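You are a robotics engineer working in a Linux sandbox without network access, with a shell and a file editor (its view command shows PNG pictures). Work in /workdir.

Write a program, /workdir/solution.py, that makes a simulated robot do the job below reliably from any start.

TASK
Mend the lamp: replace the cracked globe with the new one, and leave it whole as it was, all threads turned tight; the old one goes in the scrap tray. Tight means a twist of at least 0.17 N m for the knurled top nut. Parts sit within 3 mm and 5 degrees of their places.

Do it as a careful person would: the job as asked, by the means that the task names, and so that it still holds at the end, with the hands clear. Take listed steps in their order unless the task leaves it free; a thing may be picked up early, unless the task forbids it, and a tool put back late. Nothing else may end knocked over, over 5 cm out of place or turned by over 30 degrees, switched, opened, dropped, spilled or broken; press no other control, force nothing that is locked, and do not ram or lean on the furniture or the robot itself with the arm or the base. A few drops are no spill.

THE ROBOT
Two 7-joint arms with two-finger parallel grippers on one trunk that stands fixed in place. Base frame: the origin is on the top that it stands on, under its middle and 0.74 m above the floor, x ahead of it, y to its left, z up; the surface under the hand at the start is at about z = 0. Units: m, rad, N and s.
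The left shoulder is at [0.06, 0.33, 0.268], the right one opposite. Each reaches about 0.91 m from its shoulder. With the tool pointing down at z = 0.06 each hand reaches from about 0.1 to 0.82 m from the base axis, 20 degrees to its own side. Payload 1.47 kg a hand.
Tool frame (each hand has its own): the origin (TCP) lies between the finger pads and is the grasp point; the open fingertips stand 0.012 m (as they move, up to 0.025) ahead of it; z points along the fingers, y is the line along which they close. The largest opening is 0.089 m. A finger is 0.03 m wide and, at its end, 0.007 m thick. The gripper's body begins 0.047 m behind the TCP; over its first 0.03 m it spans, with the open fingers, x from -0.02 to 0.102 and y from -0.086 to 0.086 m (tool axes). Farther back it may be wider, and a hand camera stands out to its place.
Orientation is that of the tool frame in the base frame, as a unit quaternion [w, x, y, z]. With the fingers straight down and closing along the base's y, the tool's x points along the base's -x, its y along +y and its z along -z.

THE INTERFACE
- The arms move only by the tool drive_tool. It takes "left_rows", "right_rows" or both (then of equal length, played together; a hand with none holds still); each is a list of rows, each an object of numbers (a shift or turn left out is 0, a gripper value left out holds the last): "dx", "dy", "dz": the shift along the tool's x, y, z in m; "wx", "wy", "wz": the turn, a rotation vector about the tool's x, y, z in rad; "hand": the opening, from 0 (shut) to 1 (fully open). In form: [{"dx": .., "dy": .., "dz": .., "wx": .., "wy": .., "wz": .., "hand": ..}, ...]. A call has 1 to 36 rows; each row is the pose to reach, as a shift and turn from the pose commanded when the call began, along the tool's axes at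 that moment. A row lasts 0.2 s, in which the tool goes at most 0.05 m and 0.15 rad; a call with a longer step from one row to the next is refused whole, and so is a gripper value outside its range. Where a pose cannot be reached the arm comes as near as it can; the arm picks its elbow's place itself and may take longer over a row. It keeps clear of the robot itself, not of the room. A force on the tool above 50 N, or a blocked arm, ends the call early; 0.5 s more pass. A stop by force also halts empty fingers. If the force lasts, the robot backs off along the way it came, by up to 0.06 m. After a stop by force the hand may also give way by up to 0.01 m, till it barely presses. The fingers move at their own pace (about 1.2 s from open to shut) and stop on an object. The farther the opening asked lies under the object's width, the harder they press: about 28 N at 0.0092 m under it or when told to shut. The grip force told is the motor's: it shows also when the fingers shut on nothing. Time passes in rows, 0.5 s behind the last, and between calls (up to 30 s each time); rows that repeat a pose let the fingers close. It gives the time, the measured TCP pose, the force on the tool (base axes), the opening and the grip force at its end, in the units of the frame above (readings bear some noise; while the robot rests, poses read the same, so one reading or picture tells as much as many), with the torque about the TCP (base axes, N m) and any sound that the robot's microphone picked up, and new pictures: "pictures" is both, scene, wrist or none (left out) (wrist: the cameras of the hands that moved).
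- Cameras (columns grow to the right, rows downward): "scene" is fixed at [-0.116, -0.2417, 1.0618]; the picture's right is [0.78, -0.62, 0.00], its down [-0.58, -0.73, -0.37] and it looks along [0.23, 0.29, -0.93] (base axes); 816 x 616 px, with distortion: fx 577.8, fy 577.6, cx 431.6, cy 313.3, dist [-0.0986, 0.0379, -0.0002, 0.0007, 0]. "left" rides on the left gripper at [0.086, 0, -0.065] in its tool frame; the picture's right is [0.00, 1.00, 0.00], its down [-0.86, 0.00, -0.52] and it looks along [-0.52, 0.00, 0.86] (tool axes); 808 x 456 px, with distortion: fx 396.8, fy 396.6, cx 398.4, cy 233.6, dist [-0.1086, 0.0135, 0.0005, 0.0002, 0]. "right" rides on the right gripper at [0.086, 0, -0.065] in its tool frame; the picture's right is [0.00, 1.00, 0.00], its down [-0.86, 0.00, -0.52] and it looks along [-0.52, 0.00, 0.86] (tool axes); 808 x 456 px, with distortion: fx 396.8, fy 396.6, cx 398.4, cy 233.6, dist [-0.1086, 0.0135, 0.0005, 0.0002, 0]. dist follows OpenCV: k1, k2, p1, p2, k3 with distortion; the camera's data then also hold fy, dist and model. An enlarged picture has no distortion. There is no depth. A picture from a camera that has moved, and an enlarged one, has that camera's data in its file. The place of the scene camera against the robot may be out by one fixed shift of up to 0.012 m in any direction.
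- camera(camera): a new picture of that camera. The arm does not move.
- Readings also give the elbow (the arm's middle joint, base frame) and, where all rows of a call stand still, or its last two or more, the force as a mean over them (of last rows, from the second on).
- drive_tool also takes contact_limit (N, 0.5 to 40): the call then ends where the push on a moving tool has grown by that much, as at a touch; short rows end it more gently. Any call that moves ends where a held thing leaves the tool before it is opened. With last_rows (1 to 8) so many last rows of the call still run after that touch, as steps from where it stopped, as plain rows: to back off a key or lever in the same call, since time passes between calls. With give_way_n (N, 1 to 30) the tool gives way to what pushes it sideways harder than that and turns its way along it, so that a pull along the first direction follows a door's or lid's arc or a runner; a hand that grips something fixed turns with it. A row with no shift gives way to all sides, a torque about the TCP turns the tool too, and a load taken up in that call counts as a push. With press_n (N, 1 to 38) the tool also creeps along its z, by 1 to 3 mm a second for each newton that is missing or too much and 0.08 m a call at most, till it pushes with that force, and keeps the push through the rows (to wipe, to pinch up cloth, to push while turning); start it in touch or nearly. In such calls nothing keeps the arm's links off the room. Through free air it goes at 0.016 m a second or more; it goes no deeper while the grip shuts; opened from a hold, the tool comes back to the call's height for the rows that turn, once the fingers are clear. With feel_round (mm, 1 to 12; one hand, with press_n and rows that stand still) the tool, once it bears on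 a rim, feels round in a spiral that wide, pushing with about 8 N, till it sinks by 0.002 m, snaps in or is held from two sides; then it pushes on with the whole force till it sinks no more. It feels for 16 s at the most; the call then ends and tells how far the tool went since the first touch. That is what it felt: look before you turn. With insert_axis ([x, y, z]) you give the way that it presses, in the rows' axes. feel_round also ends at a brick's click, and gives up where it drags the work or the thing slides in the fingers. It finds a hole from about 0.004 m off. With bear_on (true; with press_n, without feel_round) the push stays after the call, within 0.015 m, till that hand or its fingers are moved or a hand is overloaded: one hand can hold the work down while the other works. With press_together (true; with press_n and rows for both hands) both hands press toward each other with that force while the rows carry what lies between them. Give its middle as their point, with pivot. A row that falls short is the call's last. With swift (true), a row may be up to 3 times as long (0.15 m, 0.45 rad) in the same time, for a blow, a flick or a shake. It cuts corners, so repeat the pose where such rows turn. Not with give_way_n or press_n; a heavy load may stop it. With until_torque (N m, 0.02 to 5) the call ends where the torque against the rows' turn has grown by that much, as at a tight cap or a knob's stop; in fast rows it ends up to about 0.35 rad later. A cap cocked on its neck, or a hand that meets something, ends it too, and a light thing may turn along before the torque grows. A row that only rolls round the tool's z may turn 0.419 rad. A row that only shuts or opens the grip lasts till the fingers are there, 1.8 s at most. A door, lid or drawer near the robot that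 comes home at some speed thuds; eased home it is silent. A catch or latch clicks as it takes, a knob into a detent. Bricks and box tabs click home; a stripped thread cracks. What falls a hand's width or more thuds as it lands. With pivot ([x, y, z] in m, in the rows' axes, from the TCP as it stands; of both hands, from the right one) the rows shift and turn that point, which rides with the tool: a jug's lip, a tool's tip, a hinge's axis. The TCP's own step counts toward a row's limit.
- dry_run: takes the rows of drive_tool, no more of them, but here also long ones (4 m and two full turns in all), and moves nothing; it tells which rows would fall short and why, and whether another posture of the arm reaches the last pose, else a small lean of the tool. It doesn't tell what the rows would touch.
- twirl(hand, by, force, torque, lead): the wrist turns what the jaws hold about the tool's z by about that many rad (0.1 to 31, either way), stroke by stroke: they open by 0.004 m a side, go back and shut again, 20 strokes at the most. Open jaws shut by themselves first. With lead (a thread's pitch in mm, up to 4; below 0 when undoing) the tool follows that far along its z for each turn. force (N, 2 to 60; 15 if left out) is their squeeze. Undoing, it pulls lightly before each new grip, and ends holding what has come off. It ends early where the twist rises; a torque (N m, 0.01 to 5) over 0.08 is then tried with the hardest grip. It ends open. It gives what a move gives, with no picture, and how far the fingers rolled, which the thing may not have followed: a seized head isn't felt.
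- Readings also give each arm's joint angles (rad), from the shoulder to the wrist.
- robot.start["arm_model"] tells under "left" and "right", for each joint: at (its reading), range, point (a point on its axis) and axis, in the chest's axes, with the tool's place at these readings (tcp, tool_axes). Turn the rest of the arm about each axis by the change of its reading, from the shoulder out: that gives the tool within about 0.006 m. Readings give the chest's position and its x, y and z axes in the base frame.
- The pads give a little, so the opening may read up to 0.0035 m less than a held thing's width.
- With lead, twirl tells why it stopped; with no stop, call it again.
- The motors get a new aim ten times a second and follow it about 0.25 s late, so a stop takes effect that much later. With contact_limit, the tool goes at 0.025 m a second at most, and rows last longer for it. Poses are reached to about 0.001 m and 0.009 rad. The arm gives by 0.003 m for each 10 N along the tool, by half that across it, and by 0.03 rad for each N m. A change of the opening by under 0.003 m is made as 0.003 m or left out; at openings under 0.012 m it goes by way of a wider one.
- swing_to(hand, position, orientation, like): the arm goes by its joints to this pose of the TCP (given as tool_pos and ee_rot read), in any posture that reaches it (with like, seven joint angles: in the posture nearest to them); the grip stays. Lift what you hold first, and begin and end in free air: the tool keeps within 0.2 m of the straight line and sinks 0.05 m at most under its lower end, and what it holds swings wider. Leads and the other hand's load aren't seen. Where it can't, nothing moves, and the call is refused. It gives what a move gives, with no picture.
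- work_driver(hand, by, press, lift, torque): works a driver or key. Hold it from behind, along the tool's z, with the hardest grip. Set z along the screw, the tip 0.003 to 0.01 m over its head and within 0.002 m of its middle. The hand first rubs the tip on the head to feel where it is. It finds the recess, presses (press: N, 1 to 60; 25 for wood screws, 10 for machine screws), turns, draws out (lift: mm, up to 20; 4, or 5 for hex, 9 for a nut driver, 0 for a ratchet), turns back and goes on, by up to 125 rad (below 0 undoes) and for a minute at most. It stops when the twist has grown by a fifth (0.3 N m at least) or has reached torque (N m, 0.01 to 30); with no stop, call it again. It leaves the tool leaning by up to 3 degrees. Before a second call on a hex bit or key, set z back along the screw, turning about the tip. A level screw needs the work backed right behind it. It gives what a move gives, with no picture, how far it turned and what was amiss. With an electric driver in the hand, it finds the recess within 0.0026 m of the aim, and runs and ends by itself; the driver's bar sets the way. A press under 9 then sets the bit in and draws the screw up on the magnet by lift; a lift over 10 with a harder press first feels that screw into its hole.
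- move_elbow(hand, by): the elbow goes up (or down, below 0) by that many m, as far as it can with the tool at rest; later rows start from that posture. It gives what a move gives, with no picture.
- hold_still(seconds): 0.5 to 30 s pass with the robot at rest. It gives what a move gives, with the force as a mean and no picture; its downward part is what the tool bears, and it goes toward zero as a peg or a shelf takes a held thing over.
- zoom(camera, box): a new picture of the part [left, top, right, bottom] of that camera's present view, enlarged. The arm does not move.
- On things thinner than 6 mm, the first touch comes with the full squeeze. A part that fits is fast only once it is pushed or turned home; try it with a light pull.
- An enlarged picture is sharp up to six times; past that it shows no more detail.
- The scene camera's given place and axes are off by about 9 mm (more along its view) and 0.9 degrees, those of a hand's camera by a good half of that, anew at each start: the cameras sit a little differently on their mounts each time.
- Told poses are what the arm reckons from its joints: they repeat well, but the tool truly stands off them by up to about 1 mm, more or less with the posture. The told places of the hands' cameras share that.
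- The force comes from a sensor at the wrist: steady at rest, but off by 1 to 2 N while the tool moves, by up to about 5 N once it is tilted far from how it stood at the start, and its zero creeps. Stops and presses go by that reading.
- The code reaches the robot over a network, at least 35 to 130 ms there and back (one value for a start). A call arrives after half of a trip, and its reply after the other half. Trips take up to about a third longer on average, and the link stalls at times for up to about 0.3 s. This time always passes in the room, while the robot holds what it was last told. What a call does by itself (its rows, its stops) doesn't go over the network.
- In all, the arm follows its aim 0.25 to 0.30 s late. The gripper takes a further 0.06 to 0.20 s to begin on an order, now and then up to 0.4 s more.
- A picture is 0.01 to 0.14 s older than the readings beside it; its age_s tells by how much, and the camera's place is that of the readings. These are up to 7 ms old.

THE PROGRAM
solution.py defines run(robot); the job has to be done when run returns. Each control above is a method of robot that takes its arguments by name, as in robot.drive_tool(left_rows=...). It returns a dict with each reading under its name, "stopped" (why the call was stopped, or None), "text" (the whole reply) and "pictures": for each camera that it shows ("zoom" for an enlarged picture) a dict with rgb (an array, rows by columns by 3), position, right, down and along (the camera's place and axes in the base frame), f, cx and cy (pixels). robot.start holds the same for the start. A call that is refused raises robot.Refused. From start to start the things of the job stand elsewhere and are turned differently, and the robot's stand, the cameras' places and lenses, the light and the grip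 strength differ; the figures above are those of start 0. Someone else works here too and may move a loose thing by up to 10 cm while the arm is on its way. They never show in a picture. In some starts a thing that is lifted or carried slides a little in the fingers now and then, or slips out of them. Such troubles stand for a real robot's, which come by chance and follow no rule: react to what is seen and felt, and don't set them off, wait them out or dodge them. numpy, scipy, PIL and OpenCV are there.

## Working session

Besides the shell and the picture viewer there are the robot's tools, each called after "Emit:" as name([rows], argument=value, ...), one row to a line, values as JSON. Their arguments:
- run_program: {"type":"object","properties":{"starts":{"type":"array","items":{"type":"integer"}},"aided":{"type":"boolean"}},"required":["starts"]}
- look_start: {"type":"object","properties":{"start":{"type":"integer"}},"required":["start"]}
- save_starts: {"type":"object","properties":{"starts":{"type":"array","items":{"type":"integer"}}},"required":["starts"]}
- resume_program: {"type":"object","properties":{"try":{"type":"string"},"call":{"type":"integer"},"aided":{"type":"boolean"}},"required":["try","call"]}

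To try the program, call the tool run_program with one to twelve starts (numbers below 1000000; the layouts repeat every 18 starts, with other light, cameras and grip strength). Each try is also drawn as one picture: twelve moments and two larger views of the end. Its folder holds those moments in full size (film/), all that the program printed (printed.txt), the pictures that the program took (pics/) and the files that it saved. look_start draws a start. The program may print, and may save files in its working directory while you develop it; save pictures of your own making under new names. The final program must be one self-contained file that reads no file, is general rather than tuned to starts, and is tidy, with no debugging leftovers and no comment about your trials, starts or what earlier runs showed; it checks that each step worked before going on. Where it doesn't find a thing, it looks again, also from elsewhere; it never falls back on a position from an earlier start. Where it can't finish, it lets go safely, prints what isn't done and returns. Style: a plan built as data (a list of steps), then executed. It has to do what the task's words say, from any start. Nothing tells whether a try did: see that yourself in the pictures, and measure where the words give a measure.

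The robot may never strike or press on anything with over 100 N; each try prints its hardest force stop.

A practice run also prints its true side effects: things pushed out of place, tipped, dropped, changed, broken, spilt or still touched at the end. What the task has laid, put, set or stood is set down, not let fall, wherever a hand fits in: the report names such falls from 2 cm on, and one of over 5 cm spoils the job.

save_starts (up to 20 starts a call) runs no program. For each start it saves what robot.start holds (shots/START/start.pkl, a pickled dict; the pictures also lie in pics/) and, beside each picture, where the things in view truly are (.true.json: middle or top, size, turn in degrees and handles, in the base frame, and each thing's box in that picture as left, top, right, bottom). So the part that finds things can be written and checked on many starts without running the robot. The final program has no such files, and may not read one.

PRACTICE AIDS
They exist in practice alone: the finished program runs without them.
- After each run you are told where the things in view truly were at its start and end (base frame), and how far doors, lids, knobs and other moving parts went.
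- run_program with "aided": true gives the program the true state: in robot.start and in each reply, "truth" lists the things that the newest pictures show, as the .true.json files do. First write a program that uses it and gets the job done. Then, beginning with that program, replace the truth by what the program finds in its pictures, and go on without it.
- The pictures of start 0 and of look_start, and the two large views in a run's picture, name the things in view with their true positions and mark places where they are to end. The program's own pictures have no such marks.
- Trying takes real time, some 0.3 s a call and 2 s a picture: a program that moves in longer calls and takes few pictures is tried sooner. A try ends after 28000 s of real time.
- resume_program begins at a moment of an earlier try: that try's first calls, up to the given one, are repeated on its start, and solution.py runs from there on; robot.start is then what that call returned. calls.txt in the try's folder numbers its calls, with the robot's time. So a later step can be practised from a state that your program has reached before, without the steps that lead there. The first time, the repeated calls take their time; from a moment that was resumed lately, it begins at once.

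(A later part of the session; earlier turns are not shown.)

```bash
cd /workdir; ls; wc -l src/*.py; cat src/a_head.py src/b_shapes.py
```

```text
__pycache__
build.sh
dev
final.py
pics
runs
shots
solution.py
src
start0
   47 src/a_head.py
  153 src/b_shapes.py
  163 src/c_vision.py
   68 src/d_search.py
   99 src/e_chain.py
   52 src/f_room.py
  132 src/g_route.py
  152 src/h_arm.py
  210 src/i_job.py
  457 src/j_work.py
 1533 total
"""Mend the lamp: strip it, swap the cracked globe for the new one, and build it up again."""
import itertools
from collections import namedtuple
from contextlib import suppress

import cv2
import numpy as np
from scipy import ndimage
from scipy.sparse.csgraph import dijkstra
from scipy.spatial.transform import Rotation

UP = np.array([0.0, 0.0, 1.0])
DOWNWARD = np.diag([-1.0, 1.0, -1.0])
CIRCLE = np.array([(np.cos(a), np.sin(a)) for a in np.arange(20) * np.pi / 10])


class Trouble(Exception):
    """A step did not work out as it should."""


def unit(v):
    return v / np.linalg.norm(v, axis=-1, keepdims=True)


def turned(rotvec):
    return Rotation.from_rotvec(rotvec).as_matrix()


def roll_between(axes, other_axes):
    turn = axes.T @ other_axes
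    return np.arctan2(turn[1, 0], turn[0, 0])


def ramp(x, low, high):
    return np.clip((x - low) / (high - low), 0, 1)


def frame_of(axis):
    """Three axes as columns, the last along the given one."""
    first = unit(np.cross([0, 1, 0] if abs(axis[1]) < 0.9 else [1, 0, 0], axis))
    return np.column_stack([first, np.cross(axis, first), axis])


def fingertip(width):
    """How far the fingertips stand ahead of the TCP at this opening."""
    return np.sqrt(0.055 ** 2 - (width / 2 - 0.009) ** 2) - 0.030


# ---------------------------------------------------------------- shapes

WOOD, GREEN, BRASS, SLATE, GLASS, AMBER, BLUE, STEEL = range(8)


class Solid:
    """A body of revolution. Its outline is (radius, height) in mm, anticlockwise; creases are corners that show."""

    def __init__(self, colour, outline, creases=()):
        self.colour = colour
        self.r, self.z = np.array(outline, float).T / 1000
        self.radius, self.height, self.bore = self.r.max(), self.z.max(), self.r.min()
        self.crease = np.isin(np.arange(len(outline)), creases)
        self.dr, self.dz = np.roll(self.r, -1) - self.r, np.roll(self.z, -1) - self.z
        section = np.zeros((int(self.height * 4000) + 5, int(self.radius * 4000) + 5), np.uint8)
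        cv2.fillPoly(section, [np.round(np.c_[self.r, self.z] * 4000 + [0, 2]).astype(np.int32)], 1)
        self.section = cv2.erode(section, np.ones((5, 5), np.uint8)).astype(bool)

    def holds(self, points):
        row = np.clip(points[..., 2] * 4000 + 2.5, 0, self.section.shape[0] - 1).astype(int)
        column = np.minimum(np.hypot(points[..., 0], points[..., 1]) * 4000 + 0.5, self.section.shape[1] - 1)
        return self.section[row, column.astype(int)]

    def edges(self, eye):
        """Points and tangents of the lines that an eye sees on it, all in its own frame."""
        reach, bearing = np.hypot(eye[0], eye[1]), np.arctan2(eye[1], eye[0])
        points, tangents = [], []
        for i in np.flatnonzero(self.r > 0.001):
            angle = np.linspace(0, 2 * np.pi, int(24 + 1200 * self.r[i]), endpoint=False)
            before, after = (self.dz[k] * (reach * np.cos(angle - bearing) - self.r[i])
                             > self.dr[k] * (eye[2] - self.z[i]) for k in (i - 1, i))
            angle = angle[(before | after) if self.crease[i] else (before != after)]
            points.append(np.c_[self.r[i] * np.cos(angle), self.r[i] * np.sin(angle), self.z[i] + 0 * angle])
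            tangents.append(np.c_[-np.sin(angle), np.cos(angle), 0 * angle])
        for i in np.flatnonzero((self.dz > 0.001) & (self.r > 0.001)):
            graze = (self.r[i] + self.dr[i] / self.dz[i] * (eye[2] - self.z[i])) / max(reach, 1e-6)
            count = int(1 + np.hypot(self.dr[i], self.dz[i]) / 0.004)
            for angle in bearing + np.array([1, -1]) * np.arccos(graze) if abs(graze) < 1 else ():
                flat = np.array([np.cos(angle), np.sin(angle), 0])
                side = self.dr[i] * flat + self.dz[i] * UP
                points.append(self.r[i] * flat + self.z[i] * UP + np.outer((np.arange(count) + 0.5) / count, side))
                tangents.append(np.tile(unit(side), (count, 1)))
        return np.vstack(points), np.vstack(tangents)


class Body:
    """Solids that move as one, each as (solid, height of its foot), with the place of the foot and the axis."""

    def __init__(self, solids, foot, axis=UP):
        self.solids, self.foot, self.axis = solids, np.array(foot, float), np.array(axis, float)
        self.radius = max(solid.radius for solid, _ in solids)
        self.height = max(solid.height + lift for solid, lift in solids)
        self.colour = solids[0][0].colour
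        self.hollow = min(solid.bore for solid, _ in solids) > 0.01

    @property
    def middle(self):
        return self.foot + self.axis * self.height / 2

    def moved(self, shift, turn=(0, 0, 0)):
        axis = turned(turn) @ self.axis if np.any(turn) else self.axis
        return Body(self.solids, self.middle + shift - axis * self.height / 2, axis)

    def hides(self, points, eye):
        """Which of the points it hides from the eye."""
        axes = frame_of(self.axis)
        start, way = (points - self.foot) @ axes, unit(eye - points) @ axes
        steps = np.cumsum(np.linspace(0.0005, 0.004, 120))
        path = start[:, None] + way[:, None] * steps[:, None]
        return np.any([solid.holds(path - lift * UP).any(1) for solid, lift in self.solids], 0)

    def edges(self, eye):
        """Points, tangents, outward directions and colours of its lines."""
        axes = frame_of(self.axis)
        found = []
        for solid, lift in self.solids:
            points, tangents = solid.edges((eye - self.foot) @ axes - lift * UP)
            outward = points - UP * solid.height / 2
            found.append(((points + lift * UP) @ axes.T + self.foot, tangents @ axes.T, outward @ axes.T,
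                          np.full(len(points), solid.colour)))
        return [np.concatenate(column) for column in zip(*found)]

    def rings(self, radii, heights):
        ring = CIRCLE @ frame_of(self.axis)[:, :2].T
        return self.foot + np.multiply.outer(radii, ring) + np.multiply.outer(heights, self.axis)[:, None]

    def drums(self):
        """Upright cylinders that hold it, as (x, y, radius, bottom, top)."""
        if self.axis[2] < 0.95:
            return [(*self.middle[:2], np.hypot(self.radius, self.height / 2), 0, self.middle[2] + self.radius)]
        return [(*self.foot[:2], solid.radius, self.foot[2] + lift, self.foot[2] + lift + solid.height)
                for solid, lift in self.solids]

    def mouths(self):
        return self.rings([self.solids[0][0].bore] * 2, [0, self.height])

    def patches(self):
        """Convex sets of points that draw it from the foot up, each with its colour."""
        for solid, lift in self.solids:
            rings = self.rings(solid.r, solid.z + lift)
            for i in np.flatnonzero(solid.dz > 0):
                yield solid.colour, rings[i:i + 2].reshape(-1, 3)


class Tray(Body):
    """The scrap tray, as a block turned by a yaw."""
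    axis, radius, height, hollow, colour = UP, 0.107, 0.04, False, BLUE

    def __init__(self, foot, yaw):
        self.foot, self.yaw = np.array(foot, float), yaw

    def moved(self, shift, turn=(0, 0, 0)):
        return Tray(self.foot + shift, self.yaw + turn[2])

    def drums(self):
        return [(*self.foot[:2], self.radius, 0, self.height)]

    def patches(self):
        corners = np.array(list(itertools.product((-0.084, 0.084), (-0.064, 0.064), (0, self.height))))
        yield BLUE, self.foot + corners @ turned(self.yaw * UP).T


TANK = Solid(GREEN, [(0, 0), (60, 0), (60, 32), (56.5, 45), (44, 55), (20, 63), (0, 63)])
GALLERY = Solid(BRASS, [(0, 0), (20, 0), (20, 26.5), (35, 26.5), (35, 39), (32, 39), (32, 31), (0, 31)], (4, 5))
ROD = Solid(STEEL, [(0, 0), (3, 0), (3, 127), (1.6, 130.5), (0, 130.5)])
GLOBE = [(26, 0), (29, 0), (29, 80), (26, 80)]
NEW_GLOBE, OLD_GLOBE = Solid(GLASS, GLOBE, (2, 3)), Solid(AMBER, GLOBE, (2, 3))
SHADE = Solid(GREEN, [(3.8, 0), (59, 0), (59, 1.2), (22, 27), (22, 43), (3.8, 43)], (4, 5))
COWL = Solid(SLATE, [(3.8, 0), (27, 0), (27, 8.9), (10, 14), (3.8, 14)], (2, 4))
NUT = Solid(BRASS, [(0, 0), (11, 0), (12, 1), (12.05, 11.7), (7.1, 18.8), (0, 18.8)], (3,))


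# Heights of a part's foot on the lamp (seat), where it first meets the lamp on its way down (entry), how far over
# its seat it may seem to stand and yet be home (leeway), and the height of the TCP over its foot (grip);
# the width that the jaws read on it, and the opening to go round it with.
Part = namedtuple('Part', 'solid seat entry leeway grip width opening')
PARTS = {
    'cracked globe': Part(OLD_GLOBE, 0.094, 0.103, 0.003, 0.088, 0.057, 0.089),
    'new globe': Part(NEW_GLOBE, 0.094, 0.103, 0.003, 0.088, 0.057, 0.089),
    'shade': Part(SHADE, 0.157, 0.185, 0.006, 0.0527, 0.0435, 0.068),
    'cowl': Part(COWL, 0.200, 0.2245, 0.006, 0.024, 0.0528, 0.074),
    'top nut': Part(NUT, 0.214, 0.2245, 0.0017, 0.0278, 0.024, 0.045),
}
ROD_TIP, THREAD_START, THREAD_PITCH, TRAY_FLOOR = 0.2245, 0.2201, 0.001, 0.004


def lamp_with(names, foot):
    return Body([(TANK, 0), (GALLERY, 0.063), (ROD, 0.094)] + [PARTS[name][:2] for name in names], foot)


def part_at(name, foot, axis=UP):
    return Body([(PARTS[name].solid, 0)], foot, axis)
```

```bash
cd /workdir; cat src/h_arm.py src/i_job.py
```

```text
# ---------------------------------------------------------------- an arm

FULL_OPENING = 0.089
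GIVE = 0.0006  # how far the commanded pose lies beyond the tool for each newton of a press
ROW_KEYS = ('dx', 'dy', 'dz', 'wx', 'wy', 'wz')


class Slipped(Trouble):
    """The held part has left the fingers."""


class Refusal(Trouble):
    """The robot would not make a move."""


class Arm:
    """Moves one arm, and keeps what it holds (load: its name; held: its body in the tool frame)."""

    def __init__(self, robot, readings, side):
        self.robot, self.readings, self.side = robot, readings, side
        self.chain = Chain(robot.start, side)
        self.aim, self.opening = self.pose, self.width
        self.load, self.held, self.shunned = None, None, []

    def reading(self, name):
        return np.array(self.readings[f'{self.side}_{name}'], float)

    @property
    def pose(self):
        return self.reading('tool_pos'), Rotation.from_quat(np.roll(self.reading('ee_rot'), -1)).as_matrix()

    @property
    def posture(self):
        return self.reading('joint angles')

    @property
    def width(self):
        return float(self.reading('grip_width'))

    @property
    def holding(self):
        position, axes = self.pose
        return part_at(self.load, position + axes @ self.held.foot, axes @ self.held.axis)

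    def hold(self, name, body):
        position, axes = self.pose
        self.load, self.held = name, part_at(name, (body.foot - position) @ axes, body.axis @ axes)

    def extra_balls(self):
        return np.vstack([finger_balls(self.width)] + ([body_balls(self.held)] if self.load else []))

    def bulk(self):
        centres, radii, link = self.chain.bulk(self.posture[None], self.extra_balls())
        return np.c_[centres[0], radii], link

    def call(self, control, **arguments):
        """Makes a call and keeps track of the commanded pose (aim); tells whether a limit asked for ended it."""
        try:
            reply = getattr(self.robot, control)(**arguments)
        except self.robot.Refused as refusal:
            raise Refusal(f'the {self.side} arm refused a move: {refusal}')
        self.readings.update(reply)
        (position, axes), (wanted, wanted_axes), stopped = self.pose, self.aim, reply['stopped'] or ''
        if 'measured' in stopped:
            self.aim = self.pose
        elif stopped or 'press_n' in arguments:
            depth = GIVE * max(self.reading('ft_force')[2], 0) * ('press_n' in arguments)
            self.aim = np.r_[wanted[:2], position[2] - depth], wanted_axes @ turned(roll_between(wanted_axes, axes) * UP)
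        if self.load and self.width < 0.6 * PARTS[self.load].width:
            raise Slipped(f'the {self.load} slipped out of the fingers')
        if stopped and 'asked' not in stopped:
            raise Trouble(f'the {self.side} arm was stopped: {stopped}')
        return bool(stopped)

    def play(self, moves, **options):
        """Plays rows of shifts and turns from the commanded pose."""
        rows = [dict(zip(ROW_KEYS, map(float, move)), hand=self.opening / FULL_OPENING) for move in moves]
        position, axes = self.aim
        self.aim = position + axes @ moves[-1][:3], axes @ turned(moves[-1][3:])
        return self.call('drive_tool', **{f'{self.side}_rows': rows}, **options)

    def check_arrival(self):
        (position, axes), (wanted, wanted_axes) = self.pose, self.aim
        if np.linalg.norm(position - wanted) > 0.006 or np.linalg.norm(axes - wanted_axes) > 0.07:
            self.aim = self.pose
            self.shunned.append(self.posture)
            raise Trouble(f'the {self.side} arm fell short')
        if abs(position[2] - wanted[2]) > 0.0012:
            self.aim = np.r_[wanted[:2], position[2]], wanted_axes

    def drive(self, position, axes=None, step=0.04, **options):
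        start, start_axes = self.aim
        turn = Rotation.from_matrix(start_axes.T @ (start_axes if axes is None else axes)).as_rotvec()
        count = int(min(36, 1 + max(np.linalg.norm(position - start) / step, np.linalg.norm(turn) / 0.13)))
        stopped = self.play(np.outer(np.arange(1, count + 1) / count, np.r_[(position - start) @ start_axes, turn]),
                            **options)
        if not options:
            self.check_arrival()
        return stopped

    def rise_to(self, height, **options):
        return self.drive(np.r_[self.aim[0][:2], height], **options)

    def settle(self, position, axes):
        """Corrects the free hand till it measures the pose given."""
        for _ in range(2):
            self.aim = self.pose
            if np.linalg.norm(self.aim[0] - position) > 0.0006 or np.linalg.norm(self.aim[1] - axes) > 0.015:
                self.drive(position, axes)

    def roll(self, angle, advance=0.0, pauses=0, step=0.4, **options):
        """Rolls about the tool's z and advances along it, after some rows at rest."""
        shares = np.r_[np.zeros(pauses), np.linspace(0, 1, int(abs(angle) / step) + 2)[1:]]
        return self.play(np.outer(shares, [0, 0, advance, 0, 0, angle]), **options)

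    def bear(self, force, turn=0.0):
        """A small step that brings the force on the gripping tool toward the one given, with a roll."""
        shift = (self.reading('ft_force') - force) * GIVE * [0.2, 0.2, 0.6]
        shift -= 0.3 * shift[2] * unit((self.chain.base - self.aim[0]) * [1, 1, 0])
        self.play([np.r_[shift @ self.aim[1], 0, 0, turn]])

    def set_jaws(self, opening):
        self.opening = opening
        self.play(np.zeros((1, 6)))

    def swing(self, goal):
        """Goes by the joints, in pieces along which the tool neither strays nor sinks much."""
        line = np.linspace(self.posture, goal, 25)
        places, axes = self.chain.pose(line)
        first, longest = 0, len(line)
        while first < len(line) - 1:
            for last in range(min(first + longest, len(line) - 1), first, -1):
                piece = places[first:last + 1]
                stray = piece - np.linspace(piece[0], piece[-1], len(piece))
                if np.linalg.norm(stray, axis=1).max() < 0.12 and piece[:, 2].min() > piece[[0, -1], 2].min() - 0.03:
                    break
            quaternion = np.roll(Rotation.from_matrix(axes[last]).as_quat(), 1)
            try:
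                self.call('swing_to', hand=self.side, position=places[last].tolist(), orientation=quaternion.tolist(),
                          like=line[last].tolist())
            except Refusal:
                longest = (last - first) // 2
                if longest > 2:
                    continue
                self.shunned.append(line[last])
                raise
            self.aim, first = (places[last], axes[last]), last
            self.check_arrival()
            planned, taken = self.chain.bulk(np.array([line[last], self.posture]), finger_balls(self.width))[0]
            if np.linalg.norm(taken - planned, axis=1).max() > 0.05 or abs(self.posture - line[last]).max() > 1:
                raise Trouble(f'the {self.side} arm took another posture than planned')

# ---------------------------------------------------------------- the job

Station = namedtuple('Station', 'arm cost postures roll')
TRAVEL_HEIGHT = 0.34
FIRST_FIT = (30, 20, 12, 8, 5, 2.5, 2, 1.5, 1.5)
ON_BENCH = np.array([0.01, 0.01, 0, 0, 0, 0])


class Moved(Trouble):
    """A thing is not where it was thought to be, so the step is planned anew."""


class Workshop:
    """Knows where things are, looks at them, and brings a hand over them."""

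    def __init__(self, robot):
        self.robot, self.readings = robot, dict(robot.start)
        self.arms = [Arm(robot, self.readings, side) for side in ('left', 'right')]
        self.first_places = [place for arm in self.arms for place in (arm.chain.base, arm.pose[0])]
        self.first_bulk = np.vstack([arm.bulk()[0][:, :3] for arm in self.arms])
        self.stack, self.things, self.mounts = ['cracked globe', 'shade', 'cowl', 'top nut'], {}, {}
        self.views = [(camera, self.look(camera, picture=picture)) for camera, picture in robot.start['pictures'].items()]
        self.room = None

    def other(self, arm):
        return self.arms[arm is self.arms[0]]

    def restack(self, stack):
        self.stack, self.things['lamp'] = stack, lamp_with(stack, self.things['lamp'].foot)

    # ---- looking

    def look(self, camera, focus=None, picture=None):
        view = View(picture or self.robot.camera(camera=camera)['pictures'][camera], self.mounts.get(camera))
        within = np.inf if focus is None else view.depth(focus.middle)
        view.cover_balls(MAST[:, :3], MAST[:, 3], within)
        for arm in self.arms:
            bulk, link = arm.bulk()
            if arm.side == camera:
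                view.cover_fingers(*arm.pose, arm.width, 0.002 if camera in self.mounts else 0.012)
                bulk = bulk[link < 5]
            view.cover_balls(bulk[:, :3], bulk[:, 3] + 0.004, within)
        return view

    def map_room(self):
        self.room = Room([view for _, view in self.views], self.things.values(), self.first_places, self.first_bulk)

    def matches(self, name, views, centre, reach):
        """Places where the views show that thing, best first, leaving out those that another thing takes up."""
        centre = centre * [1, 1, 0]
        if name == 'tray':
            bodies = [Tray(centre, yaw) for yaw in np.linspace(0, np.pi, 4 if reach > 0.3 else 10, endpoint=False)]
        else:
            bodies = [lamp_with(self.stack, centre) if name == 'lamp' else part_at(name, centre)]
        taken = [self.things[other] for other in ('lamp', 'tray') if other in self.things and other != name]
        return [body for score, body in search(views, bodies, reach) if score > 0.2
                and all(np.linalg.norm((body.foot - other.foot)[:2]) > 0.065 for other in taken)]

    def hunt(self, name, views):
        """Searches the whole bench for a thing: in the views given, then from one lookout after another."""
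        lookouts = itertools.product((0.0, -0.8, 0.8), self.arms)
        while True:
            found = self.matches(name, views, np.array([0.3, 0, 0]), 0.75)
            if found:
                self.things[name] = found[0]
                return
            bearing, arm = next(lookouts, (None, None))
            if arm is None:
                raise Trouble(f'the {name} is nowhere to be seen')
            if self.room is None:
                self.map_room()
            place = arm.chain.base + 0.42 * np.array([np.cos(bearing), np.sin(bearing), 0])
            station = self.station(arm, place, 0.44, [0.45], None, [0.0])
            if station.cost < 60:
                self.travel(station)
                views = [self.look(arm.side), self.look('scene')]

    def sight(self, arm, name, view=None):
        """Finds a thing under the hand exactly, and says so if it has moved far."""
        thought = self.things[name]
        view = view or self.look(arm.side, thought)
        seen = self.make_out(arm, name, view)
        if seen is None:
            self.rise(arm)
            self.hunt(name, [self.look(camera) for camera in ('scene', 'left', 'right')])
            raise Moved(f'the {name} was not under the hand')
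        self.things[name] = seen
        if arm.side not in self.mounts and name != 'tray' and np.linalg.norm(seen.foot - thought.foot) < 0.06:
            self.calibrate(arm, name, view)
            raise Moved(f'the {arm.side} camera is set')
        if np.linalg.norm(self.things[name].foot - thought.foot) > 0.025:
            raise Moved(f'the {name} stands elsewhere')
        return view

    def make_out(self, arm, name, view):
        thought, hiding = self.things[name], [arm.holding] if arm.load else []
        if name == 'tray' or arm.side not in self.mounts:
            for body in hiding:
                view.cover_body(body)
            return next(iter(self.matches(name, [view], thought.foot, 0.15)), None)
        body, _, found = fit([view], thought, ON_BENCH, hiding, FIRST_FIT[2:])
        if found > 0.5:
            return body
        fits = [fit([view], match, ON_BENCH, hiding, FIRST_FIT[1:])
                for match in self.matches(name, [view], thought.foot, 0.15)[:3]]
        body, _, found = max(fits + [(body, None, found)], key=lambda result: result[2])
        return body if found > 0.3 else None

    def calibrate(self, arm, name, first_view):
        """Finds how the hand's camera is mounted, from looks at one thing with the hand rolled to and fro."""
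        thing, views, top = self.things[name], [first_view], arm.aim[0]
        planner, low, facings = self.planner(arm, alone=False), thing.foot[2] + thing.height + 0.05, [0.0]
        rolls = np.arange(-7, 8) * 0.35
        for place in (np.r_[thing.foot[:2], max(low, top[2] - 0.17)], top):
            costs = [planner.glide(arm.posture[None], place, roll, name)[0][0] for roll in rolls]
            novelty = np.arccos(np.cos(np.subtract.outer(facings[-1] + rolls, facings))).min(1)
            roll = rolls[np.argmin(costs - 8 * novelty)]
            facings.append(facings[-1] + roll)
            arm.drive(place, arm.aim[1] @ turned(roll * UP))
            views.append(self.look(arm.side, thing))
        thing, mount, found = fit(views, thing, 2 * ON_BENCH, (), FIRST_FIT, np.zeros(6))
        if found < 0.3:
            raise Trouble(f'the {name} does not show clearly')
        self.things[name], self.mounts[arm.side] = thing, mount
        self.views += [(arm.side, view) for view in views]
        for camera, view in self.views:
            view.remount(self.mounts.get(camera))
        self.map_room()

    # ---- getting there

    def planner(self, arm, alone=True, extra=None):
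        """A planner for the arm; alone, it reckons that the other arm will make way."""
        (bulk, link), base = self.other(arm).bulk(), self.other(arm).chain.base
        fixed = np.vstack([bulk[link < 2], balls(base + 0.3 * UP, base + 0.42 * UP, 0.06)]) if alone else bulk
        return Planner(arm.chain, arm.extra_balls() if extra is None else extra, self.room, self.things,
                       np.vstack([MAST, fixed]), bulk[link >= 2], arm.shunned)

    def station(self, arm, place, low, highs, target, rolls=(0.0,), extra=None, coming_from=None, aside=0.0):
        """The best way for an arm to work over a place; the first of the heights and rolls are the ones liked best."""
        planner, best = self.planner(arm, extra=extra), Station(arm, np.inf, None, 0.0)
        posture = arm.posture if coming_from is None else coming_from
        for roll, high in itertools.product(rolls, highs):
            makeshift = 12 * abs(roll - rolls[0]) + 60 * (highs[0] - high)
            if makeshift < best.cost - 8:
                costs, postures = planner.stations(place, low, high, target, roll, aside)
                costs += makeshift + duration(posture, postures[:, 0])
                if costs.min() < best.cost:
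                    best = Station(arm, costs.min(), postures[costs.argmin()], roll)
        return best

    def travel(self, station):
        """Brings the arm to the top of a station, the other arm making way if it has to."""
        arm, goal = station.arm, station.postures[0]
        if station.cost >= BLOCKED:
            raise Trouble('the place is out of reach')
        cost, route = self.planner(arm).route(arm.posture, goal)
        try:
            if cost >= BLOCKED:
                raise Trouble('no clear way was found')
            needed = np.vstack([np.linspace(a, b, 8) for a, b in zip(route, route[1:])] + [station.postures])
            centres, radii, _ = arm.chain.bulk(needed, arm.extra_balls())
            self.make_way(self.other(arm), centres.reshape(-1, 3), np.tile(radii, len(needed)))
            for posture in route[1:]:
                arm.swing(posture)
        except Slipped:
            raise
        except Trouble:
            arm.shunned.append(goal)
            raise

    def make_way(self, arm, needed, needed_radii):
        def gap(postures, others=needed, other_radii=needed_radii, first_link=2):
            centres, radii, link = arm.chain.bulk(postures, arm.extra_balls())
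            far = link >= first_link
            return np.array([ball_gap(row[far], radii[far], others, other_radii) for row in centres])

        present = gap(arm.posture[None])[0]
        if present > ELBOW_ROOM:
            return
        planner, chain = self.planner(arm, alone=False), arm.chain
        bearing, reach, height = np.array(list(itertools.product(np.arange(-2.6, 2.7, 0.2), (0.28, 0.42), (0.4, 0.55)))).T
        postures = np.tile([0, -0.3, 0, 2, 0, 1.3, np.clip(arm.posture[6], -2.3, 2.3)], (len(bearing), 1))
        postures[:, 0] = chain.sense * bearing
        places = chain.base + np.c_[reach * np.cos(bearing), reach * np.sin(bearing), height]
        postures = chain.solve(postures, places, DOWNWARD, rounds=10, any_roll=True)[0]
        gaps = gap(postures)
        costs = planner.crowding(postures) + 2 * strain(gaps, 0.25) + BLOCKED * (gaps < 0.01) + duration(arm.posture, postures)
        over_things = np.array([np.r_[thing.foot[:2], z] for thing in self.things.values() for z in (0.42, 0.56)])
        costs += 15 * ramp(gap(postures, over_things, 0.1, 4), 0.1, 0)
        for k in np.argsort(costs)[:5]:
            if 0.01 < present > gaps[k] - 0.01:
                return
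            cost, route = planner.route(arm.posture, postures[k])
            if max(cost, costs[k]) < BLOCKED:
                for posture in route[1:]:
                    arm.swing(posture)
                return
        raise Trouble(f'the {arm.side} arm cannot make way')

    def rise(self, arm):
        """Takes the hand straight up toward the height for travel, as far as it goes with ease."""
        place, planner = arm.aim[0], self.planner(arm, alone=False)
        heights = np.arange(TRAVEL_HEIGHT, place[2] - 0.005, -0.01)
        if len(heights) > 1:
            places = place + np.outer(heights - place[2], UP)
            postures = planner.glide(np.tile(arm.posture, (len(heights), 1)), places)[1][:, -1]
            heights = arm.chain.pose(postures)[0][:, 2]
            arm.rise_to(heights[np.argmin(planner.crowding(postures) + planner.awkwardness(postures) - 200 * heights)])
```

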